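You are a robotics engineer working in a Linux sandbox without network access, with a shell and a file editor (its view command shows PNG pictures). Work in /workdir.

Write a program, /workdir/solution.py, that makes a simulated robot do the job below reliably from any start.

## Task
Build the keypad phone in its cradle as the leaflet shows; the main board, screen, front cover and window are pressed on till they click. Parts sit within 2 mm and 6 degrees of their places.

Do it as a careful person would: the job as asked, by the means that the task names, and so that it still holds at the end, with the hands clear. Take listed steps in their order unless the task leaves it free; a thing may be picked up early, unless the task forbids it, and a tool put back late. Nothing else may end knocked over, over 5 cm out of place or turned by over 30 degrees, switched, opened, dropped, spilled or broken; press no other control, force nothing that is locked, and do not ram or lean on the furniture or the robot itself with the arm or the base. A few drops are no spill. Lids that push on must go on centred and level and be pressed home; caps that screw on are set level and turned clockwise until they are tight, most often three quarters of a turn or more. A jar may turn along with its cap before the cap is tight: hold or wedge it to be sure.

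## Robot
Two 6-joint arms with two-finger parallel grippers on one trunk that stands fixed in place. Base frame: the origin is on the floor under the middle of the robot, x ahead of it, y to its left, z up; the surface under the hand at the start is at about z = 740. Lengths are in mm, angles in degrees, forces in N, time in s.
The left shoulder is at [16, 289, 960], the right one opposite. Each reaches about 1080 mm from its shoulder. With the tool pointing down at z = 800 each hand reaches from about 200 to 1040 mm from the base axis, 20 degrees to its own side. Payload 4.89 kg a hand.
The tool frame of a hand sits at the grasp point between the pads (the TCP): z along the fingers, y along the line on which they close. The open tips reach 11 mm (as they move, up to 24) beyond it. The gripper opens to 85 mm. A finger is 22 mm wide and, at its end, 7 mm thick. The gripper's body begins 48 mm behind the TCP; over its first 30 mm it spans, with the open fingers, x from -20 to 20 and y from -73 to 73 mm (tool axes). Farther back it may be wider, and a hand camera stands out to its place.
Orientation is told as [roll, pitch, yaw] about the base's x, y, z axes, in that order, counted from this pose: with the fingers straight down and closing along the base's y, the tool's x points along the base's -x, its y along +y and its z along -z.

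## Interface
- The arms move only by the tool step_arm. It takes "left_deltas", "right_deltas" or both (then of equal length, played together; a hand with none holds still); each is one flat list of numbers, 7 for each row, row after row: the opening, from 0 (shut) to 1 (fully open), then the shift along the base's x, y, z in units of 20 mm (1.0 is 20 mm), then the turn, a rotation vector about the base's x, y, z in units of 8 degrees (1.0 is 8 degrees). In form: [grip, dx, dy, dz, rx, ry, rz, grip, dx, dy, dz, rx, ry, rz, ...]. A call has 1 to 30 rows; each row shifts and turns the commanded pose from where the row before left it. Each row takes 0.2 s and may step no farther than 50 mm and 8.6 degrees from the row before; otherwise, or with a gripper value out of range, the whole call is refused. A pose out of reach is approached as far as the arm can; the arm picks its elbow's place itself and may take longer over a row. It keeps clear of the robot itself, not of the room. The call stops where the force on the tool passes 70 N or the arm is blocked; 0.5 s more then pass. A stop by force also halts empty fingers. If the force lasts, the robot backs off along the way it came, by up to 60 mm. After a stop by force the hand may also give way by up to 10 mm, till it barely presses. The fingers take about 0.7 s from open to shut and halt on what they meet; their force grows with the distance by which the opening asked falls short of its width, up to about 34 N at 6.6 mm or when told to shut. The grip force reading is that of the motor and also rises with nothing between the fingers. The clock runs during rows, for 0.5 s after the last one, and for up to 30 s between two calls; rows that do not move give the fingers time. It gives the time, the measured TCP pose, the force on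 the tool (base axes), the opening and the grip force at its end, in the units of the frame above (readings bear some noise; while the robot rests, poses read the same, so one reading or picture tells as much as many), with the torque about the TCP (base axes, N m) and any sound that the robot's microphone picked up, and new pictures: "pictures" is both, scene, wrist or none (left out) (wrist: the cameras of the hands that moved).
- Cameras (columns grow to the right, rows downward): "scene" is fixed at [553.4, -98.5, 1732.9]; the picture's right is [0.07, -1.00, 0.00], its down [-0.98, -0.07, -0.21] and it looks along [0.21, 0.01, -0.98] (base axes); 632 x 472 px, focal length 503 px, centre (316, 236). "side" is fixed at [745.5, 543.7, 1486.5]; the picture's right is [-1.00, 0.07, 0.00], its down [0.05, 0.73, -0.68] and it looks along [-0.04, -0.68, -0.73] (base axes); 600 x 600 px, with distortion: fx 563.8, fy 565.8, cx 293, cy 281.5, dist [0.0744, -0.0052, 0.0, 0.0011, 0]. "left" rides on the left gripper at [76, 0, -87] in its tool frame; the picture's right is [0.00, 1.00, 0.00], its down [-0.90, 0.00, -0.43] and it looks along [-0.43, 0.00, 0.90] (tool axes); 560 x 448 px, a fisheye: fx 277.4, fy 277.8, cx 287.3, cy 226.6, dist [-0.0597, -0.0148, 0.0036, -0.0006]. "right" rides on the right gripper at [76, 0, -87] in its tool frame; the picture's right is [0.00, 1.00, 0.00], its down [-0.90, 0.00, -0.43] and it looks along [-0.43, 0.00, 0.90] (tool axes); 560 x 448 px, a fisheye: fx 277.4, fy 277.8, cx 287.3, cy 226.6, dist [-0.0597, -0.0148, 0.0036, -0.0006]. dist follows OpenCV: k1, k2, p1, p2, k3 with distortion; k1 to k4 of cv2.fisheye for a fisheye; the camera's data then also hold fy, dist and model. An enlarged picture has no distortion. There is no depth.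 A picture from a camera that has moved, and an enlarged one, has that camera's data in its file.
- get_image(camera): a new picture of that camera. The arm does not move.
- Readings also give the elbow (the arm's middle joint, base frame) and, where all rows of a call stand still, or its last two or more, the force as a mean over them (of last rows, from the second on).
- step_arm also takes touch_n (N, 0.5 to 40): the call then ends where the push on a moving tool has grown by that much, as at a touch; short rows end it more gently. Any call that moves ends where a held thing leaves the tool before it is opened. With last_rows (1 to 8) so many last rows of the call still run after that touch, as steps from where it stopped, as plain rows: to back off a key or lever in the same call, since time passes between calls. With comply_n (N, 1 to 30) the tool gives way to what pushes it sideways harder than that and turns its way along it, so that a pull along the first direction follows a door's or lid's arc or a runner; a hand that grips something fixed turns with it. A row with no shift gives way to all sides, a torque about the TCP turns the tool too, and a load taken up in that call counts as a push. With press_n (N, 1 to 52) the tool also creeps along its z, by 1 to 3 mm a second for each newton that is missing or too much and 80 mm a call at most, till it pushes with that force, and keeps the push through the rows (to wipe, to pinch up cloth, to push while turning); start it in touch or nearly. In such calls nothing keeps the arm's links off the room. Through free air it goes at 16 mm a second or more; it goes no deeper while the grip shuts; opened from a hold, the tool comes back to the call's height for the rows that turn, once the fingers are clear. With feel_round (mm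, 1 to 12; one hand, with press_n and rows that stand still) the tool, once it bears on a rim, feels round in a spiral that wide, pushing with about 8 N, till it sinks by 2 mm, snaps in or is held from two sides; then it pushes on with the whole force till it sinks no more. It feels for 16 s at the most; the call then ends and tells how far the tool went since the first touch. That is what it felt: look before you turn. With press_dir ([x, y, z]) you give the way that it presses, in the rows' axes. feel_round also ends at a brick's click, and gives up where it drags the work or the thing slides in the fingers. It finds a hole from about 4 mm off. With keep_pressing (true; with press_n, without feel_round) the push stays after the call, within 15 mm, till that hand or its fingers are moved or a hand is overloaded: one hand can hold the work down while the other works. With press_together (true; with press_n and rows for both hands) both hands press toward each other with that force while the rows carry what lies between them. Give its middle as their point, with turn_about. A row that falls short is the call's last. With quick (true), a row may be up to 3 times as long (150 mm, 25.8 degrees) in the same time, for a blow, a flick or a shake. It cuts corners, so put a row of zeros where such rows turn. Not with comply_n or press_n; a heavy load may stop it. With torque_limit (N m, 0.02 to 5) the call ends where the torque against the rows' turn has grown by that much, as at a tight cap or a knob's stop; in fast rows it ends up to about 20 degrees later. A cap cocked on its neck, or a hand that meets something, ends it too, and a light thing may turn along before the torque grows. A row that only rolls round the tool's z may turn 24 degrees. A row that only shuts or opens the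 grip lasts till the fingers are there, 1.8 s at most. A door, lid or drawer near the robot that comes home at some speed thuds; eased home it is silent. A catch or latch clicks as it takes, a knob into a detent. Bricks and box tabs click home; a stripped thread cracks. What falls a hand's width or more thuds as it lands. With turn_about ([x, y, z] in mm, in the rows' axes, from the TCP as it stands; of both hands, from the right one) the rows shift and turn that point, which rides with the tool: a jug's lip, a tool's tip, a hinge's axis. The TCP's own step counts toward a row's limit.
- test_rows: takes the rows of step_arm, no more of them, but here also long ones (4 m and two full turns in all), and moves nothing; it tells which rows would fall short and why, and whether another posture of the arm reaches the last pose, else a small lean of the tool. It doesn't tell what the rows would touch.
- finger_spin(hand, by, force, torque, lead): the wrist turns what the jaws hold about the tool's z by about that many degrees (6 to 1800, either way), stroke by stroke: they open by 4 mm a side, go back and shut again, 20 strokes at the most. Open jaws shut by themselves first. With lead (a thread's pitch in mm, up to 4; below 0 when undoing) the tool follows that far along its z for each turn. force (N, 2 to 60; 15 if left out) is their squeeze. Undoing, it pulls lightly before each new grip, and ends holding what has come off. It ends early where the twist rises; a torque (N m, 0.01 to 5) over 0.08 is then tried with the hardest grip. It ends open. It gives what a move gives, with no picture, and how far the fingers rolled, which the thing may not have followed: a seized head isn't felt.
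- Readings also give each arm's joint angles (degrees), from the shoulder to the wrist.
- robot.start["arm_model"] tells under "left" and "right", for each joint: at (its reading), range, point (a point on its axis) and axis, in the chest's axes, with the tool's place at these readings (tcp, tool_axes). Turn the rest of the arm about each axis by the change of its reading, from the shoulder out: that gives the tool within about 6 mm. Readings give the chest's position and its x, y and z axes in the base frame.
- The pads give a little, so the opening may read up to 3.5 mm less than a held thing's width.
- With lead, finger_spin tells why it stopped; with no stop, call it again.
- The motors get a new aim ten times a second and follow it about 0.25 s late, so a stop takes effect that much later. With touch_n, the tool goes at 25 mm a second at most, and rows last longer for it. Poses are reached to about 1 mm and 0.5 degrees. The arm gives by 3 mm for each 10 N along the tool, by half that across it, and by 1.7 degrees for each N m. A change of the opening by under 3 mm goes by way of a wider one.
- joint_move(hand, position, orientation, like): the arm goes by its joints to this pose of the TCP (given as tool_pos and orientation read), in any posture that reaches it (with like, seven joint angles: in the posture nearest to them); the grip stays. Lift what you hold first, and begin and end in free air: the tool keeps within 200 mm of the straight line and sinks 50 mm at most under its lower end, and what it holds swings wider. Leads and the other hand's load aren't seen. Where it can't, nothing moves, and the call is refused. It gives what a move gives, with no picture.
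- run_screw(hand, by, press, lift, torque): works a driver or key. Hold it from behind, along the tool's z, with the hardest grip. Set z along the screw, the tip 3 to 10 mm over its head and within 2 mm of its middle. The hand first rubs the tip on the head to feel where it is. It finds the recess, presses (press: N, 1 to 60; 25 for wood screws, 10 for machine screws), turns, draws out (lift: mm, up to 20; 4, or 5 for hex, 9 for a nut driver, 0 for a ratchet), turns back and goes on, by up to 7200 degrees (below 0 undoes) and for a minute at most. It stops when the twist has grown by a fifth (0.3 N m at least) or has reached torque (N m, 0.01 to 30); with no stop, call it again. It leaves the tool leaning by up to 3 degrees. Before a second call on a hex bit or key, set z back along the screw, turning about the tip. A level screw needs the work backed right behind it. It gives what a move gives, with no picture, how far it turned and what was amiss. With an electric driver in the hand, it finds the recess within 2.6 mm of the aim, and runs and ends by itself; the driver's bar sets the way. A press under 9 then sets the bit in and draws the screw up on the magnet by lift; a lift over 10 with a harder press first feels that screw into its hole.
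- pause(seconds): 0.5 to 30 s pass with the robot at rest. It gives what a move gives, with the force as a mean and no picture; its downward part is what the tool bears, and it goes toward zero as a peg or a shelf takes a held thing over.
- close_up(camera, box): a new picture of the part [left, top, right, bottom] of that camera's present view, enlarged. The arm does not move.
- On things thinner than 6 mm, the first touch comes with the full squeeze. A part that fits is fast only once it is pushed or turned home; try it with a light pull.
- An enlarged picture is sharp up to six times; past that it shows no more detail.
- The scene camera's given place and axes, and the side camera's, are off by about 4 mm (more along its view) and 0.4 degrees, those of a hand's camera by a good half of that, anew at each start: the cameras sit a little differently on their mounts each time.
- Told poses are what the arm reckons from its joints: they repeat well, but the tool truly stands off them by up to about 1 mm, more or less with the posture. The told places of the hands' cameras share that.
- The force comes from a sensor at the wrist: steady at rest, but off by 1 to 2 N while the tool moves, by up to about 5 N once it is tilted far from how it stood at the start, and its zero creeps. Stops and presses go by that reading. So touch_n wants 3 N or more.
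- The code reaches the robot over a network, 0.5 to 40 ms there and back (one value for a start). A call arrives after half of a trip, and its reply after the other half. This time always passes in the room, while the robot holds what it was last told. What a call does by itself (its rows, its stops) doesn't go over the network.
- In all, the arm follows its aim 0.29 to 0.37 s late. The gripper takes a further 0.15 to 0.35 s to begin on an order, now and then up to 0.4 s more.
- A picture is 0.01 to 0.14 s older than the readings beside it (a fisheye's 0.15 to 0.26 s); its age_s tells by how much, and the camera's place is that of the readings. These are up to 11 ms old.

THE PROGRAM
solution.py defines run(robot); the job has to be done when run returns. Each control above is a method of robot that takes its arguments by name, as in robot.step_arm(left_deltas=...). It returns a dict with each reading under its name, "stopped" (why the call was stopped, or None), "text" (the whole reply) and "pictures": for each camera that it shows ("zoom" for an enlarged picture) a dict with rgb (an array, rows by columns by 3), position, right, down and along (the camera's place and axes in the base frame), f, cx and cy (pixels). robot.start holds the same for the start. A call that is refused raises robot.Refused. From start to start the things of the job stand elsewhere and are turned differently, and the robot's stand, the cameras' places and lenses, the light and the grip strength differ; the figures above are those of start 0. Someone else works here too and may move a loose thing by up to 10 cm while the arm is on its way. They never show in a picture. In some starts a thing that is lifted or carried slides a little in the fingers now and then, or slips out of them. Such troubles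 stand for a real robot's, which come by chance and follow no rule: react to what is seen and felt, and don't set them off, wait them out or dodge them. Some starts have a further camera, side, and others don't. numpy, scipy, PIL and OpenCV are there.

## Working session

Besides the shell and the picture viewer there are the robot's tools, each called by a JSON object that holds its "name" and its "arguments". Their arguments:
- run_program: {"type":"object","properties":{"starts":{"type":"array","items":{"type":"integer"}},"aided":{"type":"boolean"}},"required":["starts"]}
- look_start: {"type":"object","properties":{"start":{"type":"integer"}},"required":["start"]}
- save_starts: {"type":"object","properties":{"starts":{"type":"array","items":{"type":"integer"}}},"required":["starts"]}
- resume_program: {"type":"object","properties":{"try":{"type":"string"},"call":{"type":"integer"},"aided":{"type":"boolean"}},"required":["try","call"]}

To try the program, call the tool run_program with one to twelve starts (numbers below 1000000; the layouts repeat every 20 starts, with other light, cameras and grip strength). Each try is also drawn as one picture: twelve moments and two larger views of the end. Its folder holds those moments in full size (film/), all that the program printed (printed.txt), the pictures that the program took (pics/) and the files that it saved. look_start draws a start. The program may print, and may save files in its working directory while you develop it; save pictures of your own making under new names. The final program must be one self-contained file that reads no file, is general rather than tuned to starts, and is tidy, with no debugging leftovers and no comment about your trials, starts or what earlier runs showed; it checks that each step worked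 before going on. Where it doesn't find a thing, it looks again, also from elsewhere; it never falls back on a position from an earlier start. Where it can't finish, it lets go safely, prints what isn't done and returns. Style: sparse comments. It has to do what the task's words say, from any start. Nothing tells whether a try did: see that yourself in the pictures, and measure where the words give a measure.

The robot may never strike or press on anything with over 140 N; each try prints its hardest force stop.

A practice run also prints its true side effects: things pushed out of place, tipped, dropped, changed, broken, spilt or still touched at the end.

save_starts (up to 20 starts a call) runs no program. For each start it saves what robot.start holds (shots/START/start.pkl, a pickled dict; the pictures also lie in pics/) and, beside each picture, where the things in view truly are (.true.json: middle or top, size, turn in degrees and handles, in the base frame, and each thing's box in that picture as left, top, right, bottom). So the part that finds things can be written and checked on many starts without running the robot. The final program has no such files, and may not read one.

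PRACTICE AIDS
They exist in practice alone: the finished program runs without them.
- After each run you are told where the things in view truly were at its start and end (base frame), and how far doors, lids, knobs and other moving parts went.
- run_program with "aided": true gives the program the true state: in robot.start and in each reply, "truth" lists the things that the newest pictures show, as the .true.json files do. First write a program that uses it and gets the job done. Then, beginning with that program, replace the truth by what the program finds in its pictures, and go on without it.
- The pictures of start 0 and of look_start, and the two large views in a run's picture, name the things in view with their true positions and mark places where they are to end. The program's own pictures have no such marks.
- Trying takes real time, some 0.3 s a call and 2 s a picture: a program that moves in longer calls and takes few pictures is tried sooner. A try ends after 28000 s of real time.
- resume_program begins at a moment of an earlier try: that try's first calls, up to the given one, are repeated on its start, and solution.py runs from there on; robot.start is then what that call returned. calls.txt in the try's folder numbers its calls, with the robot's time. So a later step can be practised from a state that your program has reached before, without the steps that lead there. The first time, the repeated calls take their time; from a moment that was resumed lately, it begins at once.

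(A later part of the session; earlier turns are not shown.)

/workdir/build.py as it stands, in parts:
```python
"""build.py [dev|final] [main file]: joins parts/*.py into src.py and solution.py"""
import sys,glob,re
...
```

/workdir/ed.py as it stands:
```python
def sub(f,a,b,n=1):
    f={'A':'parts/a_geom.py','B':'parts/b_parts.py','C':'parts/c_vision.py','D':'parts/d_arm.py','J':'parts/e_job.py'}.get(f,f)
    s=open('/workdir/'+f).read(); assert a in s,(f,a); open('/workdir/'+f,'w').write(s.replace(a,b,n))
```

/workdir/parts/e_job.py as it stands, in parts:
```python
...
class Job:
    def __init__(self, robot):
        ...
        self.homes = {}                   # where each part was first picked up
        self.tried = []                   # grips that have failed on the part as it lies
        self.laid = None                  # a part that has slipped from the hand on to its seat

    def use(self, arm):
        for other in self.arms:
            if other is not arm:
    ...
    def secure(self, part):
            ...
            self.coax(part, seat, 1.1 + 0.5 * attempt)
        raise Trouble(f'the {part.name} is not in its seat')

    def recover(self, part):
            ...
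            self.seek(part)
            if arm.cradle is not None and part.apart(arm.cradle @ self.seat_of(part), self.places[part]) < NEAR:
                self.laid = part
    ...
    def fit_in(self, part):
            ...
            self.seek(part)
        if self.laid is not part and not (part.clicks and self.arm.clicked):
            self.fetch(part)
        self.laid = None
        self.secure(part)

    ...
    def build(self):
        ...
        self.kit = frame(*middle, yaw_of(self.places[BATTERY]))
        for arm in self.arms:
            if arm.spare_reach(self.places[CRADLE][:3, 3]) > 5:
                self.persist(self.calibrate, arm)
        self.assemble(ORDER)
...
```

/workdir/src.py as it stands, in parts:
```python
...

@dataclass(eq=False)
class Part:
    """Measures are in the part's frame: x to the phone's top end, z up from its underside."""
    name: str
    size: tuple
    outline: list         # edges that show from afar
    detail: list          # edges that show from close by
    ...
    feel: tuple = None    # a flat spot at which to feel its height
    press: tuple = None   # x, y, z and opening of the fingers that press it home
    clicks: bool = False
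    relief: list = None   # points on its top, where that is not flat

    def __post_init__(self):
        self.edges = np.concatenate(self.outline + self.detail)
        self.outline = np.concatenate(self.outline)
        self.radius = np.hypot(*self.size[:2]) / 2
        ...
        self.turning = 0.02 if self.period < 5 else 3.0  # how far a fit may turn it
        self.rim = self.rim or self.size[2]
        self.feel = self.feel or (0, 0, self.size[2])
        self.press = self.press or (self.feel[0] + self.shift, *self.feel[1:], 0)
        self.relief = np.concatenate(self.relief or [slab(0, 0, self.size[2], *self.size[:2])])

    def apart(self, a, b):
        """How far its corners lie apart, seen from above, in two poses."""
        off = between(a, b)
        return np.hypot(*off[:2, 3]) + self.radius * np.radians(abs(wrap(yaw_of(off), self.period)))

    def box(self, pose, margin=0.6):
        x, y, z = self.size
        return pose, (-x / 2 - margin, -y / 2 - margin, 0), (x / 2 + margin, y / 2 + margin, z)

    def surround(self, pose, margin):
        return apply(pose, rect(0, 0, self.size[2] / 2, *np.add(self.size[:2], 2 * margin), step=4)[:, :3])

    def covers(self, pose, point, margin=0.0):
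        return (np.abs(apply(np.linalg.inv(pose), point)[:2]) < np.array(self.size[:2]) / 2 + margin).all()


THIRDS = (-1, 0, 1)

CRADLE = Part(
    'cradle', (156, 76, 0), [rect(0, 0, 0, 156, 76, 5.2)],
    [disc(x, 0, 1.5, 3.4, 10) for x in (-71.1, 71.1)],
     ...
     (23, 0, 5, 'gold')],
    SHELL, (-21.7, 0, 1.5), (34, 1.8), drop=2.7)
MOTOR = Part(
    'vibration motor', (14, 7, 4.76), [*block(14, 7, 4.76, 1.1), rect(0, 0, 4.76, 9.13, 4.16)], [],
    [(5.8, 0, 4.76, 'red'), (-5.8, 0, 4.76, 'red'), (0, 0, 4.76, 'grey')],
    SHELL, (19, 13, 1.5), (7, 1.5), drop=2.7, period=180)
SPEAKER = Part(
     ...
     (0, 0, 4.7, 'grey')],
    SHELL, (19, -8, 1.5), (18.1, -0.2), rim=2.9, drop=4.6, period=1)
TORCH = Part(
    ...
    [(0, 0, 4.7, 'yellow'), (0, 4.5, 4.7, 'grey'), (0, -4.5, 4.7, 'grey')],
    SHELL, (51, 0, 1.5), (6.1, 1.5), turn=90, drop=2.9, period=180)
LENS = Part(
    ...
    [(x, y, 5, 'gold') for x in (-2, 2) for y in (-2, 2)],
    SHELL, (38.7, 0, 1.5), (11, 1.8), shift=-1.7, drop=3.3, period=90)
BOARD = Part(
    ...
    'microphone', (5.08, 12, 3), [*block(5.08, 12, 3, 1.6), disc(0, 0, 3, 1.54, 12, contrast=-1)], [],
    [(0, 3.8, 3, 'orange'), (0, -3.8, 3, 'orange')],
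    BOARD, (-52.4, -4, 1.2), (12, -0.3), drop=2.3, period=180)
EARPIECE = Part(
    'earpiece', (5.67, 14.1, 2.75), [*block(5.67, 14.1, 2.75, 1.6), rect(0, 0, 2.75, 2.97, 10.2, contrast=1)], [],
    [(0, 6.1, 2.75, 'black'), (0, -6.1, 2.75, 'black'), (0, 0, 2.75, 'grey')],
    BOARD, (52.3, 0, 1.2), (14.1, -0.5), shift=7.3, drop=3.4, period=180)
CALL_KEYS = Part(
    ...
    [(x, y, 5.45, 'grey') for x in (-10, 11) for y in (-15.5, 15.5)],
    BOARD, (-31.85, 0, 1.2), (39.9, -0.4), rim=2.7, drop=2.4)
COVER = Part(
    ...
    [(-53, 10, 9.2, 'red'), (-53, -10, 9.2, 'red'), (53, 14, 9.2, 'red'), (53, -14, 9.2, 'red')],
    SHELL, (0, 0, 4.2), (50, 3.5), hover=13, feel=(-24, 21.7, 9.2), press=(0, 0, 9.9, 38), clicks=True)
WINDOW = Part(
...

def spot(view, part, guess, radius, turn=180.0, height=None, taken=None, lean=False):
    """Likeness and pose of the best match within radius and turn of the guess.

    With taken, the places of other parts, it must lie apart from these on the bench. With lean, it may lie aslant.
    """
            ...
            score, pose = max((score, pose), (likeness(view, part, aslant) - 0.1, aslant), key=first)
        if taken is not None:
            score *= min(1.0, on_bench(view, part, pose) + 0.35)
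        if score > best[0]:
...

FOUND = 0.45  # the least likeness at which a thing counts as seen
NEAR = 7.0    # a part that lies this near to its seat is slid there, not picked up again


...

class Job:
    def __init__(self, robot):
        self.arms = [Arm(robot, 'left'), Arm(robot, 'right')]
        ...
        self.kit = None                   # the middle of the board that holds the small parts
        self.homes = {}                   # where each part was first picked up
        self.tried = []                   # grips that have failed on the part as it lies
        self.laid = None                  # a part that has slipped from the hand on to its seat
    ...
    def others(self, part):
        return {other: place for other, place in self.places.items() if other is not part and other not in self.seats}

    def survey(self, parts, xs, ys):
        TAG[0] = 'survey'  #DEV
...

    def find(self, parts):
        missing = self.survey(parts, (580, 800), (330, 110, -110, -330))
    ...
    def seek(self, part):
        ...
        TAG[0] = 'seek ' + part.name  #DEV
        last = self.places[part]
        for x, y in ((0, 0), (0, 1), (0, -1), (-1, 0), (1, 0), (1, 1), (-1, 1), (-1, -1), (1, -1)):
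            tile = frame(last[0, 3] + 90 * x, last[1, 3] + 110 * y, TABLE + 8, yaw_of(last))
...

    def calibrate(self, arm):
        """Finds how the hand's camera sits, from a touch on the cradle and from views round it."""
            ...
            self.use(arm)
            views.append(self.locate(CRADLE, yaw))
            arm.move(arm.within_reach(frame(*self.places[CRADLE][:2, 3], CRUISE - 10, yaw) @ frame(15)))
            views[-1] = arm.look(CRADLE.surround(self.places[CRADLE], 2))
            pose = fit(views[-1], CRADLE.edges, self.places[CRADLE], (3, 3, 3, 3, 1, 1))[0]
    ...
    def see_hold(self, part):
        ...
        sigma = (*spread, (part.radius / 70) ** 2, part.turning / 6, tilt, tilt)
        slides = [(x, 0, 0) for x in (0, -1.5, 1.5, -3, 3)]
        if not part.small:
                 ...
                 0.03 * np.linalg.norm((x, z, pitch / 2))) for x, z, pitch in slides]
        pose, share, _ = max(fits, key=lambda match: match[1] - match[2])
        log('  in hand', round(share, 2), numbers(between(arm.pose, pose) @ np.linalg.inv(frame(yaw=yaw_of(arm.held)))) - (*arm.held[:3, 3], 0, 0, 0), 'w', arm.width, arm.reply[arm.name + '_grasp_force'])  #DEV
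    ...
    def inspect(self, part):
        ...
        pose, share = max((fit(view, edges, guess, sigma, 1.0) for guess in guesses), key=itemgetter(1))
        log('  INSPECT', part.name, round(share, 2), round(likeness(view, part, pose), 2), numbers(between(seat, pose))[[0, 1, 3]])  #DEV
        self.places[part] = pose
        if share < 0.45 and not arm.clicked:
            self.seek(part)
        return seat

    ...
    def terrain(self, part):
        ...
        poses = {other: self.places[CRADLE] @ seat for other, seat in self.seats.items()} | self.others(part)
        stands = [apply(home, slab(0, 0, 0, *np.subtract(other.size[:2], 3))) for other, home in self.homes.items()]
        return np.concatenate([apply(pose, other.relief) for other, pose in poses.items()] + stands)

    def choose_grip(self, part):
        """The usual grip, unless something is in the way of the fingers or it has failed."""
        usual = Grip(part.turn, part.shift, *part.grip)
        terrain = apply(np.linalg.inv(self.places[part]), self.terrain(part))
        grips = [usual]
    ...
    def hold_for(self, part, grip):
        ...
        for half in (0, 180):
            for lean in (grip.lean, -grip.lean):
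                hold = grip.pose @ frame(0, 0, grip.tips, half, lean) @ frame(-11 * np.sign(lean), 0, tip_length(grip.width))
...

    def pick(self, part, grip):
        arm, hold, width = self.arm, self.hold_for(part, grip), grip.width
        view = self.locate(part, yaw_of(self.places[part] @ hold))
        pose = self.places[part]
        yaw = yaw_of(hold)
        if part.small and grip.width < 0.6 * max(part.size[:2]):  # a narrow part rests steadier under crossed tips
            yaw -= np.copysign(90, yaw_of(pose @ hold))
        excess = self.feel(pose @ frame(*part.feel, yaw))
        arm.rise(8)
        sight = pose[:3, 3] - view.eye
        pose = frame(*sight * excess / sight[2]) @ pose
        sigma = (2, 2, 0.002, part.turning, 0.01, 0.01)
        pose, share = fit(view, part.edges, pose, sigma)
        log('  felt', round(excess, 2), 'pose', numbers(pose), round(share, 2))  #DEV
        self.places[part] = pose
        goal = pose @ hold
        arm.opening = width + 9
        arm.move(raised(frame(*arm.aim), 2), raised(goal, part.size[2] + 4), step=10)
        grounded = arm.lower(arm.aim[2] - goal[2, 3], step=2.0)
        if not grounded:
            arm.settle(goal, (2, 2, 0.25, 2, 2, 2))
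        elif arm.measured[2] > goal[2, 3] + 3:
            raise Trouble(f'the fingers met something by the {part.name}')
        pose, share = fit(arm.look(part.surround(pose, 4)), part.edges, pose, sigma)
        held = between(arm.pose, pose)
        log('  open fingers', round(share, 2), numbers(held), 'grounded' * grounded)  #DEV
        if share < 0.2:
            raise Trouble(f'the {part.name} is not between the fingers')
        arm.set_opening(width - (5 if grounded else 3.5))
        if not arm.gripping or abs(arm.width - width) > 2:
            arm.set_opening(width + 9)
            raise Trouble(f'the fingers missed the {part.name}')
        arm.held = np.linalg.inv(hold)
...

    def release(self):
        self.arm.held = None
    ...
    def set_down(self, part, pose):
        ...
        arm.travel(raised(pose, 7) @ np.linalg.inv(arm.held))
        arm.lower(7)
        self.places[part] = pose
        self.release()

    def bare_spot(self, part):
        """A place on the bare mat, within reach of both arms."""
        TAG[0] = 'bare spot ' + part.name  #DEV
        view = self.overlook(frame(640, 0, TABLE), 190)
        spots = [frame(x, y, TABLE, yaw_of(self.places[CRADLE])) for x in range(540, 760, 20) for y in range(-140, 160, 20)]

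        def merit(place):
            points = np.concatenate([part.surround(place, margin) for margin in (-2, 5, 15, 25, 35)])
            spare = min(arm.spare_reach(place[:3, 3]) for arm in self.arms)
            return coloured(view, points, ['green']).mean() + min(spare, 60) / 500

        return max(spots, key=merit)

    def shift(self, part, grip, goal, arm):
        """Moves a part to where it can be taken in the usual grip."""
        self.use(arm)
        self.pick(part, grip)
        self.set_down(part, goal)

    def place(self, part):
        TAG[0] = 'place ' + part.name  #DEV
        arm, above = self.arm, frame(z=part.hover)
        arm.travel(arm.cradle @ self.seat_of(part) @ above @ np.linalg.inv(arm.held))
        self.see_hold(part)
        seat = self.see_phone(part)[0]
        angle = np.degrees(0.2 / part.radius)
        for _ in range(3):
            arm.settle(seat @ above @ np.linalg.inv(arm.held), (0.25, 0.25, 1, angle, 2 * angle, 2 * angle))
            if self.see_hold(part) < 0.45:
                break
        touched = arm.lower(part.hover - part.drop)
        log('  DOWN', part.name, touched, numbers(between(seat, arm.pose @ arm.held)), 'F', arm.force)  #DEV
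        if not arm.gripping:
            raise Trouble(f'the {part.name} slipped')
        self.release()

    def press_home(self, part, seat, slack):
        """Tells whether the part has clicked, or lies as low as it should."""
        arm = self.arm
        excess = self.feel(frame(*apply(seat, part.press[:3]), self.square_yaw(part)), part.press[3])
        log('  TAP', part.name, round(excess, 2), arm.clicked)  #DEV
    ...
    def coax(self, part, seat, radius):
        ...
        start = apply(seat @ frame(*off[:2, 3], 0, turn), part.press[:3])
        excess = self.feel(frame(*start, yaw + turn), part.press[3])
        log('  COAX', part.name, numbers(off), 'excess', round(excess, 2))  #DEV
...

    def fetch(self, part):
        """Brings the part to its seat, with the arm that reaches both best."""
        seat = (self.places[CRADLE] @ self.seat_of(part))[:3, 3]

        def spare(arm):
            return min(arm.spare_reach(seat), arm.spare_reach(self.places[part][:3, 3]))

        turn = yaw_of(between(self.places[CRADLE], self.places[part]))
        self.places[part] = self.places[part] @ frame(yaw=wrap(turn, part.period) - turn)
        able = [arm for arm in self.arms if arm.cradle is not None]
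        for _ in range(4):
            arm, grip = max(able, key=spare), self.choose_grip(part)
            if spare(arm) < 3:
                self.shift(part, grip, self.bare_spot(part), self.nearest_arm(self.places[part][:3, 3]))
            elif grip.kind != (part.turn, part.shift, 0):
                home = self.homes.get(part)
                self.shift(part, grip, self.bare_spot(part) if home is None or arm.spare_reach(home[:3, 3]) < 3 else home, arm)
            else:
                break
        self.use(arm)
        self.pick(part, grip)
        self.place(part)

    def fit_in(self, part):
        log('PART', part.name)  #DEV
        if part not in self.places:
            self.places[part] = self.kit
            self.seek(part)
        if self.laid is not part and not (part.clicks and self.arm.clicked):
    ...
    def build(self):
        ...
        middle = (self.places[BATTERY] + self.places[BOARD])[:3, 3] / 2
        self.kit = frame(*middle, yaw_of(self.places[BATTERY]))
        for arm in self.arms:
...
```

View /workdir/v/a.png

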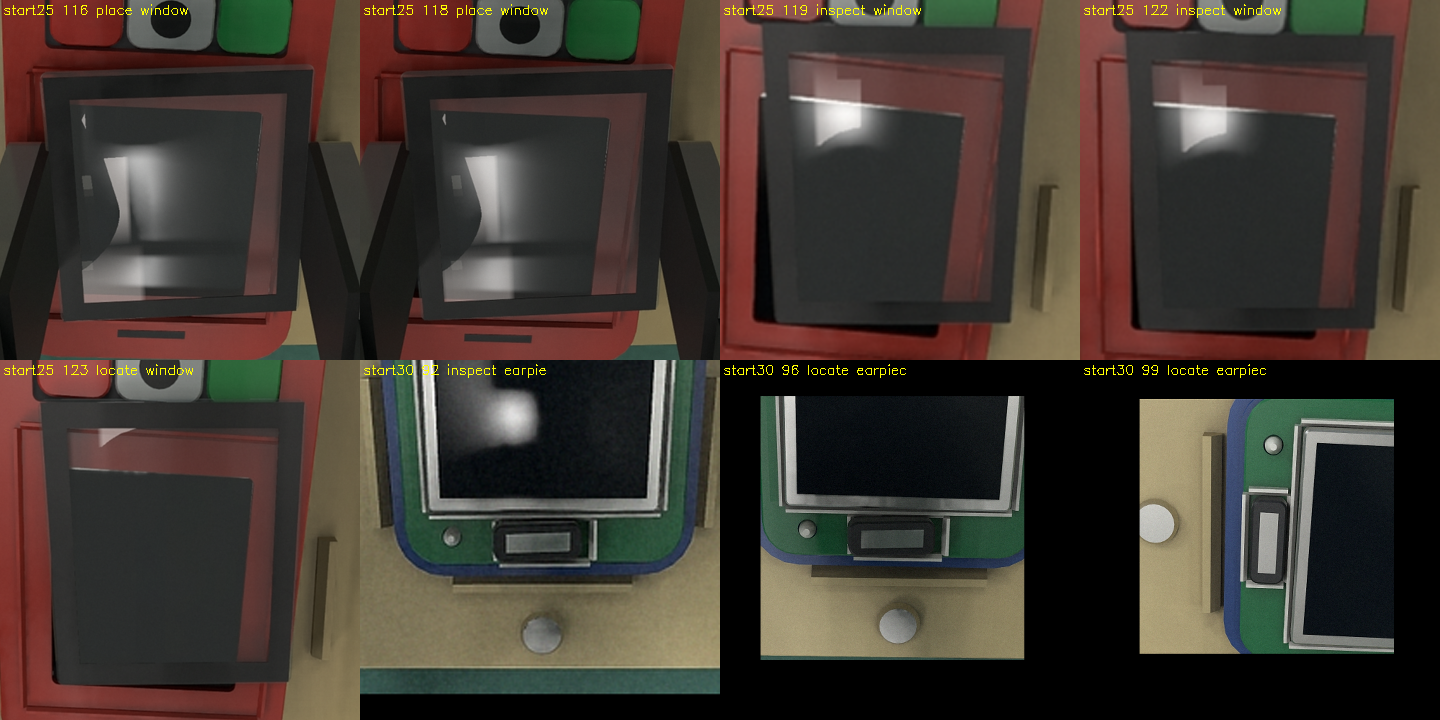

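```bash
cd /workdir; grep -A14 'INSPECT front cover' runs/029_start25/log.txt | cut -c1-200 | head -9; grep 'phone:' runs/029_start25/log.txt | tail -26 | sed 's/  */ /g' | tr '\n' ' ' | cut -c1-1500; python3 show.py 029_start25 108 117 119 122 134 136
```

```text
  INSPECT front cover 0.94 0.94 [ 0.19 -0.16  0.02]
      #411 r t=785.8 n=6 at [689.6 -40.9 799.6  89.9   0.    0.1] err [-0.  -0.1  0.3  0.  -0.   0.1] F [-0.7 -0.9 -1.2] o=38.0 w=38.8 g=0.1   
      #412 r t=789.4 n=26 at [690.4 -40.7 788.6  89.9   0.    0.1] err [ 0.8  0.1 13.2  0.  -0.   0.1] F [0.4 0.3 0.3] o=38.0 w=39.3 g=1.3 {'touch_n': 3.0} stopped in row 15 (right hand): the force on
  HEARD snap 412
  TAP front cover 0.41 True
      #413 r t=792.1 n=5 at [689.7 -40.8 783.4  90.    0.    0. ] err [ 0.1 -0.  -5.2  0.1 -0.   0. ] F [ 0.2 -0.6 -1.5] o=38.0 w=50.0 g=43.8 {'press_n': 8}  
  press 8 -3.14 [ 0.2 -0.6 -1.5] True
      #414 r t=793.8 n=5 at [689.8 -40.8 791.8  90.    0.    0. ] err [ 0.2 -0.  -4.8  0.1 -0.   0. ] F [-0.6 -0.8 -2.1] o=38.0 w=50.0 g=43.6   
PART window
 phone: main board 0.75 [ 0.25 -0.06 0. -0.01]  phone: cradle 0.99 [ 0.01 0.16 0. -0.01]  phone: back shell 0.53 [ 0.1 -0. -0. 0.02]  phone: cradle 1.0 [ 0.29 0.18 0. -0.02]  phone: back shell 0.0 [0. 0. 0. 0.]  phone: cradle 0.79 [ 0.19 0.19 -0. -0.03]  phone: back shell 0.0 [ 0. 0. -0. -0.]  phone: front cover 0.24 [ 0.15 -0.42 -0. -0.01]  phone: cradle 0.88 [-0.13 0.11 0. -0.04]  phone: back shell 0.0 [-0. -0. 0. 0.]  phone: front cover 0.18 [ 0.37 0.22 -0. 0.15]  phone: cradle 0.91 [-0.14 0.14 0. -0.01]  phone: back shell 0.0 [-0. 0. 0. -0.]  phone: front cover 0.17 [ 0.3 0.24 -0. 0.17]  phone: cradle 0.93 [ 0.04 -0.09 0. -0.03]  phone: back shell 0.0 [ 0. -0. 0. -0.]  phone: front cover 0.19 [0.35 0.27 0. 0.16]  phone: cradle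 0.93 [-0.28 0.23 -0. -0.01]  phone: back shell 0.0 [-0. 0. 0. 0.]  phone: front cover 0.18 [-0.14 0.14 0. 0.09]  phone: cradle 1.0 [-0.23 0.26 0. -0. ]  phone: back shell 0.0 [ 0. 0. 0. -0.]  phone: front cover 0.85 [-0.54 0.3 0. 0.17]  phone: cradle 1.0 [-0.12 0.31 0. -0.03]  phone: back shell 0.0 [-0. -0. 0. -0.]  phone: front cover 0.92 [-0.22 -0.19 0. 0.03] 
```

View /workdir/v/a.png

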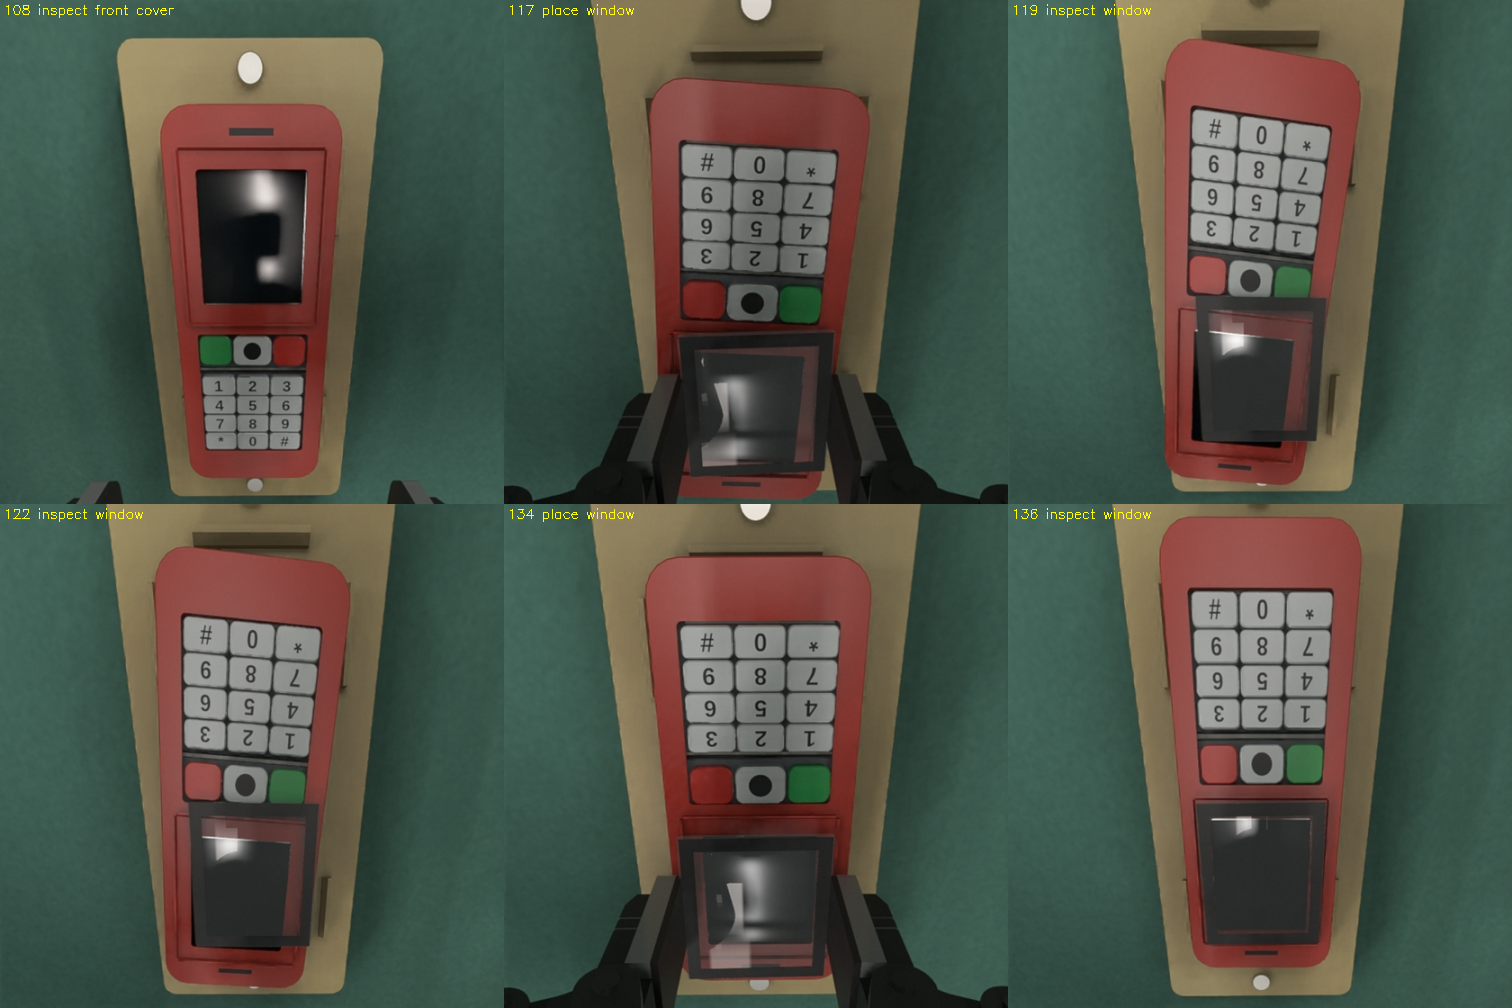

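```bash
cd /workdir; cp -r parts parts_029
python3 - <<'E'
from ed import sub
# ---- parts
sub('B','''@dataclass(eq=False)
class Part:
    """Measures are in the part's frame: x to the phone's top end, z up from its underside."""''','''@dataclass(eq=False)
class Part:
    """Measures are in the part's frame: x to the phone's top end, z up from its underside.

    A part and its tumbled forms count as the same key.
    """''')
sub('B',"    press: tuple = None   # x, y, z and opening of the fingers that press it home","    press: tuple = None   # where the fingertips press it home")
sub('B',"""    relief: list = None   # points on its top, where that is not flat
""","""    relief: list = None   # points on its top, where that is not flat
    body: str = None      # the colour of a block that can tumble; its last outline marks its top
""")
sub('B',"""        self.edges = np.concatenate(self.outline + self.detail)
""","""        self.mark = self.outline[-1]
        self.edges = np.concatenate(self.outline + self.detail)
""")
sub('B',"*self.feel[1:], 0)","*self.feel[1:])")
sub('B',"""*self.size[:2])])

""","""*self.size[:2])])
        x, y, z = self.size
        self.tumbled = [self.plain(*size) for size in ((x, z, y) if x >= y else (z, y, x), self.size) if self.body]

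    def __eq__(self, other):
        return self.name == other.name

    def __hash__(self):
        return hash(self.name)

    def plain(self, x, y, z):
        \"\"\"The part as it shows on its side or face down.\"\"\"
        patches = [(x * i / 4, y * j / 4, z, self.body) for i in THIRDS for j in THIRDS]
        return Part(self.name, (x, y, z), block(x, y, z, 0.7), [], patches, grip=(min(x, y), max(z - 3.4, -0.3)),
                    turn=90 * (x < y), period=180)

""")
sub('B',"""THIRDS = (-1, 0, 1)

CRADLE""","""CRADLE""")
sub('B',"@dataclass(eq=False)","THIRDS = (-1, 0, 1)\n\n\n@dataclass(eq=False)")
sub('B',"""(0, 0, 4.76, 'grey')],
    SHELL, (19, 13, 1.5), (7, 1.5), drop=2.7, period=180)""","""(0, 0, 4.76, 'dull')],
    SHELL, (19, 13, 1.5), (7, 2.0), drop=1.6, period=180, body='red')""")
sub('B',"(18.1, -0.2), rim=2.9, drop=4.6","(18.1, 0.1), rim=2.9, drop=3.8")
sub('B',"(6.1, 1.5), turn=90, drop=2.9, period=180)","(6.1, 1.9), turn=90, drop=1.7, period=180, body='grey')")
sub('B',"(11, 1.8), shift=-1.7, drop=3.3, period=90)","(11, 2.2), shift=-1.7, drop=2.4, period=90, body='dull')")
sub('B',"""    [(0, 3.8, 3, 'orange'), (0, -3.8, 3, 'orange')],
    BOARD, (-52.4, -4, 1.2), (12, -0.3), drop=2.3, period=180)""","""    [(0, 3.8, 3, 'orange'), (0, -3.8, 3, 'orange'), (0, 0, 3, 'black')],
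    BOARD, (-52.4, -4, 1.2), (5.08, 0.1), turn=90, drop=1.1, period=180, body='orange')""")
sub('B',"""(0, 0, 2.75, 'grey')],
    BOARD, (52.3, 0, 1.2), (14.1, -0.5), shift=7.3, drop=3.4, period=180)""","""(0, 0, 2.75, 'dull')],
    BOARD, (52.3, 0.1, 1.2), (14.1, -0.1), shift=7.3, drop=1.9, period=180, body='black')""")
sub('B',"press=(0, 0, 9.9, 38)","press=(11.5, 0, 9.9)")
sub('B',"SHELL, (-21.7, 0, 1.5)","SHELL, (-21.9, 0, 1.5)")
sub('B',"BOARD, (-31.85, 0, 1.2)","BOARD, (-31.7, 0, 1.2)")
# ---- vision
s=open('parts/c_vision.py').read()
s=s.rstrip('\n')+'''


def recognise(view, part, finder):
    """Likeness, pose and form of the best match that the finder gives: upright, or else tumbled."""
    score, pose = finder(part)
    if not part.tumbled or score > 0.6 and crispness(view, part.mark, pose) > 0.3:
        return score, pose, part
    return max([(0.8 * score, pose, part)] + [(*finder(form), form) for form in part.tumbled], key=first)


'''
open('parts/c_vision.py','w').write(s)
E
python3 build.py src; cat > t11.py <<'E'
from off import *
import re,glob,collections
N={p.name:p for p in ORDER}
R=collections.defaultdict(list)
for d in sorted(glob.glob('runs/02[59]_*')):
    S=shots(d[5:])
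    for l in open(d+'/log.txt'):
        m=re.match(r'    \[picture (\d+) ',l)
        if m: i=int(m[1])
        m=re.match(r'  locate (.*?) ([\d.]+) \[(.*?)\]',l)
        if m and m[1] in N and N[m[1]].body and len(R[m[1],d])<2:
            part=N[m[1]]; g=frame(*map(float,m[3].split())); v=sview(S[i])
            res=[pin_down(v,f,g,12,12 if f is part else 180,4.) for f in [part]+part.tumbled]
            R[m[1],d].append(f'{d[-2:]}:'+'/'.join(f'{r[0]*100:.0f}' for r in res)+f'm{crispness(v,part.mark,res[0][1])*100:.0f}')
for p in ORDER:
    if p.body: print(p.name,*[x for k,v in R.items() if k[0]==p.name for x in v])
E
python3 t11.py
```

```text
vibration motor 19:97/13/0m94 19:92/10/11m99 20:98/6/0m100 21:98/11/0m99 21:96/11/0m98 22:99/10/14m99 21:98/2/0m99 23:96/13/0m96 24:99/13/0m99 25:97/13/0m97 26:97/10/13m96 27:97/11/7m95 28:98/11/0m97 28:35/75/75m37 30:99/11/13m99
torch lamp 19:91/37/51m98 20:95/35/49m98 22:95/35/50m98 21:88/36/52m97 23:95/31/51m97 24:97/47/53m99 25:97/31/53m98 26:97/33/51m98 27:99/33/53m98 30:97/34/53m98
camera 19:85/14/11m90 20:84/10/13m95 22:82/10/11m92 21:83/9/11m94 23:80/8/10m85 24:83/10/13m99 25:85/9/0m94 26:77/8/11m90 27:83/9/10m90 30:86/9/11m94
microphone 19:98/29/50m98 20:99/34/50m99 22:99/37/51m99 21:98/36/48m99 23:97/26/50m96 24:99/34/61m98 25:98/37/51m97 26:93/35/51m97 27:98/31/48m99 27:28/58/68m-2 30:97/29/50m98
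earpiece 19:98/57/74m98 20:98/65/75m99 22:96/77/86m98 21:97/70/87m98 23:95/68/85m96 24:99/13/17m100 25:97/68/74m99 26:97/20/48m99 30:96/42/58m97 30:77/59/77m96
```

```bash
cd /workdir; python3 - <<'E'
from ed import sub
sub('C',"crispness(view, part.mark, pose) > 0.3:","crispness(view, part.mark, pose) > 0.55:")
s=open('parts/e_job.py').read()
def cut(a,b,new):
    global s
    i=s.index(a); j=s.index(b,i); s=s[:i]+new+s[j:]
def rep(a,b):
    global s
    assert s.count(a)==1,(a,s.count(a)); s=s.replace(a,b)
rep("        self.homes = {}                   # where each part was first picked up\n","        self.homes = {}                   # where each part lay at first, mostly on a stand\n")
rep("if other is not part and other not in self.seats}","if other != part and other not in self.seats}")
cut("    def survey(","    def find(","""    def sight(self, view, part, tile, radius, **options):
        \"\"\"Likeness and pose of the part in a wide view, whichever way up it lies.\"\"\"
        taken = self.others(part) | {other: home for other, home in self.homes.items() if other != part and other.small}
        return recognise(view, part, lambda form: spot(view, form, tile, radius, taken=taken, **options))[:2]

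    def survey(self, parts, xs, ys):
        TAG[0] = 'survey'  #DEV
        tiles = [frame(x, y, TABLE + 7, -90) for y in ys for x in xs]
        views = [self.overlook(tile, 190) for tile in tiles]
        missing = []
        for part in parts:
            matches = [self.sight(view, part, tile, 125, bench=True) for view, tile in zip(views, tiles)]
            score, pose = max(matches, key=first)
            log('  seen', part.name, np.sort([m[0] for m in matches])[::-1][:4], numbers(pose)[:4])  #DEV
            if score > FOUND:
                self.places[part] = pose
            else:
                missing.append(part)
        return missing

""")
cut("        last = self.places[part]\n        for x, y in ((0, 0)","    def calibrate(","""        last, matches = self.places[part], []
        for x, y in ((0, 0), (0, 1), (0, -1), (-1, 0), (1, 0), (1, 1), (-1, 1), (-1, -1), (1, -1)):
            tile = frame(last[0, 3] + 90 * x, last[1, 3] + 110 * y, TABLE + 8, yaw_of(last))
            view, radius = self.overlook(tile, 100), 100 - part.radius / 2
            matches.append(self.sight(view, part, tile, radius, height=3, bench=True, lean=True))
            if matches[-1][0] < SURE and part is not CRADLE and CRADLE.covers(self.places[CRADLE], tile[:3, 3], 70):
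                tile[2, 3] = (self.places[CRADLE] @ self.seat_of(part))[2, 3] + 1
                matches.append(self.sight(view, part, tile, radius, height=4, lean=True))
            score, pose = max(matches, key=first)
            log('  seek', part.name, round(score, 2), numbers(pose))  #DEV
            if score > SURE:
                break
        if score < FOUND:
            self.find([part])
        else:
            self.places[part] = pose

    def locate(self, part, yaw):
        \"\"\"A close look at a part; gives the view and the form in which it shows.\"\"\"
        TAG[0] = 'locate ' + part.name  #DEV
        arm, last = self.arm, level(self.places[part])
        arm.travel(arm.within_reach(frame(*last[:2, 3], CRUISE, yaw) @ frame(40)), 0.0 if part.small else 60.0)
        view = arm.look(part.surround(last, 12))
        score, pose, form = recognise(view, part, lambda form: pin_down(
            view, form, last, 12, 180 if part.tumbled else 12, 4.0, lean=part is not CRADLE))
        log('  locate', part.name, round(score, 2), numbers(pose), 'moved', numbers(between(last, pose))[:4], '' if form is part else form.size)  #DEV
        if score < FOUND:
            self.seek(part)
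            if score < FOUND / 2 or form.apart(pose, self.places[part]) > 8:
                raise Trouble(f'the {part.name} was not where it had been')
            self.use(arm)
        turn = yaw_of(between(last, pose))
        self.places[part] = pose @ frame(yaw=wrap(turn, form.period) - turn)
        return view, form

    def feel(self, tips):
        \"\"\"How much higher than this pose the shut fingers touch.\"\"\"
        goal = tips @ frame(z=tip_length(0))
        self.arm.travel(raised(goal, 11), 0.0)
        if not self.arm.lower(24):
            raise Trouble('the fingers felt nothing')
        return self.arm.measured[2] - goal[2, 3]

    def size_up(self, part):
        \"\"\"Finds a part's place by sight and its height by touch; gives the form in which it lies.\"\"\"
        yaw = yaw_of(self.hold_for(part, usual_grip(part)))
        view, form = self.locate(part, yaw_of(self.places[part]) + yaw)
        pose = self.places[part]
        if form.small and form.grip[0] < 0.6 * max(form.size[:2]):  # a narrow part rests steadier under crossed tips
            yaw = form.turn + 90 + 180 * (abs(wrap(yaw_of(pose) + form.turn + 90)) > 90)
        excess = self.feel(pose @ frame(*form.feel, yaw))
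        self.arm.rise(8)
        if pose[2, 3] + excess < TABLE - 1.8:
            raise Trouble(f'the {part.name} was not under the fingers')
        ray = pose[:3, 3] - view.eye
        self.places[part], share = fit(view, form.edges, frame(*ray * excess / ray[2]) @ pose, form.flat)
        log('  felt', round(excess, 2), 'pose', numbers(self.places[part]), round(share, 2))  #DEV
        return form

""")
rep("""            views.append(self.locate(CRADLE, yaw))
""","""            self.locate(CRADLE, yaw)
""")
rep("views[-1] = arm.look(CRADLE.surround(self.places[CRADLE], 2))","views.append(arm.look(CRADLE.surround(self.places[CRADLE], 2)))")
cut("        slides = [(x, 0, 0) for","        pose, share, _ = max(fits","""        slides = [(x, 0, 0, 0) for x in (0, -1.5, 1.5, -3, 3)]
        if part.small:
            slides += [(x, 0, yaw, 0) for x in (-1, 1) for yaw in (-12, -6, 6, 12) if part.period > 5]
        else:
            slides += [(x, z, 0, pitch) for x in (-2, 0, 2) for z in (0, -1.5) for pitch in (-4, 0, 4) if z or pitch]
        pads = frame(z=2 - tip_length(arm.width))
        fits = [(*fit(view, part.edges, arm.pose @ pads @ frame(x, 0, *slide) @ between(pads, arm.held), sigma, 1.0),
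                 0.03 * np.linalg.norm((x, *np.divide(slide, (1, 2, 2))))) for x, *slide in slides]
""")
rep("""        log('  INSPECT', part.name, round(share, 2), round(likeness(view, part, pose), 2), numbers(between(seat, pose))[[0, 1, 3]])  #DEV
        self.places[part] = pose
        if share < 0.45 and not arm.clicked:
            self.seek(part)
""","""        log('  INSPECT', part.name, round(share, 2), round(crispness(view, part.mark, pose), 2), numbers(between(seat, pose))[[0, 1, 3]])  #DEV
        self.places[part] = pose
        if share < 0.45 and not arm.clicked:
            self.seek(part)
        if part.tumbled and crispness(view, part.mark, pose) < 0.4:
            raise Trouble(f'the {part.name} does not show upright in its seat')
""")
rep("""        stands = [apply(home, slab(0, 0, 0, *np.subtract(other.size[:2], 3))) for other, home in self.homes.items()]
""","""        stands = [apply(home, slab(0, 0, 0, *np.multiply(other.size[:2], 0.7))) for other, home in self.homes.items()]
""")
rep("        usual = Grip(part.turn, part.shift, *part.grip)\n","        usual = usual_grip(part)\n")
rep("class Job:\n","def usual_grip(part):\n    return Grip(part.turn, part.shift, *part.grip)\n\n\nclass Job:\n")
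rep("for lean in (grip.lean, -grip.lean):","for lean in (grip.lean, -grip.lean if grip.lean < 35 else grip.lean):")
cut("    def pick(","    def release(","""    def pick(self, part, grip):
        arm, pose, width = self.arm, self.places[part], grip.width
        hold = self.hold_for(part, grip)
        goal = pose @ hold
        above = raised(goal, part.size[2] + 4)
        if np.linalg.norm(arm.aim[:2] - pose[:2, 3]) < 30 and abs(arm.aim[3] - yaw_of(goal)) < 8 and not grip.lean:
            arm.opening = width + 9
            arm.move(raised(frame(*arm.aim), 2), above, step=10)
        else:
            arm.travel(above, width + 9)
        grounded = arm.lower(arm.aim[2] - goal[2, 3], step=2.0)
        if not grounded:
            arm.settle(goal, (2, 2, 0.25, 2, 2, 2))
        elif arm.measured[2] > goal[2, 3] + 3:
            raise Trouble(f'the fingers met something by the {part.name}')
        pose, share = fit(arm.look(part.surround(pose, 4)), part.edges, pose, part.flat)
        held = between(arm.pose, pose)
        log('  open fingers', round(share, 2), numbers(held), 'grounded' * grounded)  #DEV
        if share < 0.2:
            raise Trouble(f'the {part.name} is not between the fingers')
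        arm.set_opening(width - (5 if grounded else 3.5))
        if not arm.gripping or abs(arm.width - width) > 2:
            arm.set_opening(width + 9)
            raise Trouble(f'the fingers missed the {part.name}')
        arm.held = np.linalg.inv(hold)
        arm.held[:3, 3] = held[0, 3], 0, held[2, 3]
        if part.apart(self.homes.get(part, pose), pose) < 8:
            self.homes[part] = level(pose)
        self.tried = []
        arm.rise(12)

""")
rep("""        arm.lower(7)
        self.places[part] = pose
""","""        arm.lower(7.5)
        self.places[part] = pose
""")
cut("    def bare_spot(","    def place(","""    def bare_spot(self, part):
        \"\"\"A place on the bare mat, within reach of both arms.\"\"\"
        TAG[0] = 'bare spot ' + part.name  #DEV
        arm, view = self.arm, self.overlook(frame(640, 0, TABLE), 190)
        self.use(arm)
        yaw = yaw_of(self.places[CRADLE])
        spots = [frame(x, y, TABLE, yaw) for x in range(540, 760, 20) for y in range(-140, 160, 20)]

        def merit(place):
            points = np.concatenate([part.surround(place, margin) for margin in (-2, 5, 15, 25, 35, 45)])
            spare = min(arm.spare_reach(place[:3, 3]) for arm in self.arms)
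            return coloured(view, points, ['green']).mean() + min(spare, 60) / 500

        return max(spots, key=merit)

    def shift(self, part, grip, goal):
        self.pick(part, grip)
        self.set_down(part, goal)

    def roll(self, form):
        \"\"\"Rolls a tumbled part on to its next side, on the bare mat and always the same way round.\"\"\"
        arm, place, turn = self.arm, self.places[form], 90 - form.turn
        yaw = np.copysign(105, arm.shoulder[1])
        if place[2, 3] > TABLE + 2 or abs(wrap(yaw_of(place) + turn - yaw, 180)) > 15 or self.tried:
            self.shift(form, self.choose_grip(form), frame(*self.bare_spot(form)[:3, 3], yaw - turn))
            return
        self.tried.append('roll')
        self.pick(form, Grip(turn, 0, max(form.size[:2]), -0.6, 58))
        corner = frame(*place[:3, 3], yaw, -18) @ frame(-11, 0, tip_length(arm.width))
        arm.move(raised(corner, 18))
        arm.lower(18)
        self.release()

""")
rep("""            arm.settle(seat @ above @ np.linalg.inv(arm.held), (0.25, 0.25, 1, angle, 2 * angle, 2 * angle))
            if self.see_hold(part) < 0.45:
                break
        touched = arm.lower(part.hover - part.drop)
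""","""            arm.settle(seat @ above @ np.linalg.inv(arm.held), (0.25, 0.25, 1, angle, 2 * angle, 2 * angle))
            if self.see_hold(part) < 0.45:
                break
        goal = numbers(seat @ frame(z=part.drop) @ np.linalg.inv(arm.held))
        touched = arm.lower(part.hover - part.drop)
        for attempt in range(4 * part.small):
            miss = arm.measured - goal
            if np.abs(miss[:2]).max() < 0.28 + 0.05 * attempt:
                break
            arm.follow([arm.aim + [0, 0, 2, 0, 0, 0], arm.aim + [*miss[:2] * -0.8, 4, 0, 0, 0]])
            touched = arm.lower(arm.aim[2] - goal[2])
""")
rep("self.square_yaw(part)), part.press[3])","self.square_yaw(part)))")
rep("yaw + turn), part.press[3])","yaw + turn))")
s=s.replace("part.press[:3]","part.press")
cut("    def fetch(","    def fit_in(","""    def fetch(self, part):
        \"\"\"Brings the part to its seat, by way of other places if it can't be taken there in the usual grip.\"\"\"
        seat = self.places[CRADLE] @ self.seat_of(part)

        def spare(arm):
            return min(arm.spare_reach(seat[:3, 3]), arm.spare_reach(self.places[part][:3, 3]))

        for _ in range(12):
            turn = yaw_of(between(seat, self.places[part]))
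            self.places[part] = self.places[part] @ frame(yaw=wrap(turn, max(part.period, 180 * bool(part.body))) - turn)
            arm = max((arm for arm in self.arms if arm.cradle is not None), key=spare)
            self.use(arm if spare(arm) > 3 else self.nearest_arm(self.places[part][:3, 3]))
            form = self.size_up(part)
            if form is not part:
                self.roll(form)
                continue
            if part.apart(seat, self.places[part]) < 1.3 and self.places[part][2, 3] < seat[2, 3] + 1:
                return
            grip = self.choose_grip(part)
            if spare(arm) > 3 and grip.kind == usual_grip(part).kind:
                self.pick(part, grip)
                self.place(part)
                return
            stand = part.rim < 2 and self.arm.spare_reach(self.homes[part][:3, 3]) > 3 and spare(arm) > 3
            self.shift(part, grip, self.homes[part] if stand else self.bare_spot(part))
        raise Trouble(f'the {part.name} would not lie right')

""")
rep("""        self.kit = frame(""","""        for part in (BOARD, WINDOW):
            self.homes[part] = frame(*self.places[part][:2, 3], TABLE + 11, yaw_of(self.places[part]))
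        self.kit = frame(""")
rep("FOUND = 0.45  # the least likeness at which a thing counts as seen\n","FOUND = 0.45  # the least likeness at which a thing counts as seen\nSURE = 0.75   # the likeness at which a search ends\n")
open('parts/e_job.py','w').write(s)
sub('B',"""        self.rim = self.rim or""","""        self.flat = (2, 2, 0.002, self.turning, 0.01, 0.01)  # the spread of a fit at a known height
        self.rim = self.rim or""")
sub('C',"height=None, taken=None, lean=False):","height=None, taken=None, bench=False, lean=False):")
sub('C',"    With taken, the places of other parts, it must lie apart from these on the bench. With lean, it may lie aslant.","    It must lie apart from the taken places of other parts, and with bench on the bench. With lean it may lie aslant.")
sub('C',"        if taken is not None:\n            score *=","        if bench:\n            score *=")
E
python3 build.py dev; python3 -m pyflakes src.py 2>/dev/null | head; grep -n "relay\|def hold_for" -A9 parts/e_job.py | head -14
```

```text
280:    def hold_for(self, part, grip):
281-        """The hand's pose on the part; its camera looks at the phone from the middle if the wrist allows."""
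282-        options = []
283-        for half in (0, 180):
284-            for lean in (grip.lean, -grip.lean if grip.lean < 35 else grip.lean):
285-                hold = grip.pose @ frame(0, 0, grip.tips, half, lean) @ frame(-11 * np.sign(lean), 0, tip_length(grip.width))
286-                options.append((self.arm.strain(self.places[part] @ hold) + half / 180 * np.sign(part.seat[0]), hold))
287-        return min(options, key=first)[1]
288-
289-    def pick(self, part, grip):
```

```bash
cd /workdir; python3 - <<'E'
s=open('parts/e_job.py').read()
def cut(a,b,new):
    global s
    i=s.index(a); j=s.index(b,i); s=s[:i]+new+s[j:]
def rep(a,b):
    global s
    assert s.count(a)==1,(a,s.count(a)); s=s.replace(a,b)
cut("        self.tried = []                   # grips","\n    def use(","        self.tried = []                   # what has failed on the part as it lies\n")
rep("""        if part.tumbled and crispness(view, part.mark, pose) < 0.4:
""","""        if part.tumbled and crispness(view, part.mark, pose) < 0.4 and 'look' not in self.tried:
            self.tried.append('look')
""")
cut("        above = raised(goal, part.size[2] + 4)","        grounded =","        arm.travel(raised(goal, part.size[2] + 4), width + 9)\n")
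rep("""        arm, view = self.arm, self.overlook(frame(640, 0, TABLE), 190)
        self.use(arm)
""","""        view = self.overlook(frame(640, np.sign(self.arm.shoulder[1]), TABLE), 190)
""")
rep("corner = frame(*place[:3, 3], yaw, -18)","corner = frame(*place[:3, 3], arm.aim[3], -18)")
rep("""        raise Trouble(f'the {part.name} is not in its seat')""","""        self.tried.append('coax')
        raise Trouble(f'the {part.name} is not in its seat')""")
cut("            if arm.cradle is not None and part.apart","\n    def fetch(","")
cut("        for _ in range(12):\n            turn","            grip = self.choose_grip(part)\n            if spare","""        form = part
        for _ in range(12):
            if form is part:
                turn = yaw_of(between(seat, self.places[part]))
                self.places[part] = self.places[part] @ frame(yaw=wrap(turn, part.period) - turn)
                arm = max((arm for arm in self.arms if arm.cradle is not None), key=spare)
                self.use(arm if spare(arm) > 3 else self.nearest_arm(self.places[part][:3, 3]))
            form = self.size_up(part)
            if form is not part:
                self.roll(form)
                continue
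            near = part.apart(seat, self.places[part]) < NEAR
            if near and (self.places[part][2, 3] < seat[2, 3] + 0.8 or 'coax' not in self.tried):
                return
""")
rep("            if spare(arm) > 3 and grip.kind","            if self.arm is arm and spare(arm) > 3 and grip.kind")
rep("""        if self.laid is not part and not (part.clicks and self.arm.clicked):
            self.fetch(part)
        self.laid = None
""","""        if not (part.clicks and self.arm.clicked):
            self.fetch(part)
""")
rep("""            for arm in self.arms:
                arm.clicked = False
""","""            self.tried = []
            for arm in self.arms:
                arm.clicked = False
""")
open('parts/e_job.py','w').write(s)
E
python3 build.py dev; cat > t12.py <<'E'
from off import *
import re,glob,collections
N={p.name:p for p in ORDER}
R=collections.defaultdict(list)
for d in sorted(glob.glob('runs/029_*'))[2:]:
    S=shots(d[5:])
    for l in open(d+'/log.txt'):
        m=re.match(r'    \[picture (\d+) ',l)
        if m: i=int(m[1])
        m=re.match(r'  seek (.*?) ([\d.]+) \[(.*?)\]',l)
        if m and m[1] in N and N[m[1]].body and len(R[m[1],d])<2:
            part=N[m[1]]; g=frame(*map(float,m[3].split())); v=sview(S[i]); t0=time.time()
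            tile=frame(*(S[i]['hand'][:2,3]+(40,0)),748 if g[2,3]<752.5 else g[2,3],-90)
            s,p,f=recognise(v,part,lambda f:spot(v,f,tile,95,height=3,taken={},bench=g[2,3]<752.5,lean=True))
            R[m[1],d].append(f'{d[-2:]}:{s:.2f}{"" if f is part else f.size}d{np.hypot(*(p-g)[:2,3]):.0f}m{crispness(v,part.mark,p):.2f}({time.time()-t0:.0f}s)')
for p in ORDER:
    if p.body: print(p.name,*[x for k,v in R.items() if k[0]==p.name for x in v])
E
python3 t12.py
```

```text
vibration motor 24:0.97d0m0.97(0s) 25:0.95d0m0.93(0s) 26:0.95d0m0.94(0s) 27:0.97d0m0.97(0s) 28:0.97d0m0.98(0s) 28:0.81(14, 4.76, 7)d1m0.28(1s) 30:0.95d0m0.94(0s)
torch lamp 24:0.96d0m0.98(0s) 25:0.94d0m0.96(0s) 26:0.82d0m0.97(0s) 27:0.95d0m0.98(0s) 30:0.91d0m0.96(0s)
camera 24:0.88d0m0.96(0s) 25:0.88d0m0.93(0s) 26:0.76d0m0.93(0s) 27:0.88d0m0.96(0s) 30:0.87d0m0.95(0s)
microphone 24:0.91d0m0.98(0s) 25:0.90d0m0.98(0s) 26:0.88d0m0.97(0s) 27:0.92d0m0.99(0s) 27:0.88(3, 12, 5.08)d55m-0.54(1s) 30:0.90d0m0.98(0s)
earpiece 24:0.90d0m1.00(0s) 25:0.95d0m0.99(0s) 26:0.92d0m0.99(0s) 30:0.94d0m0.99(0s) 30:0.77d1m0.77(0s)
```

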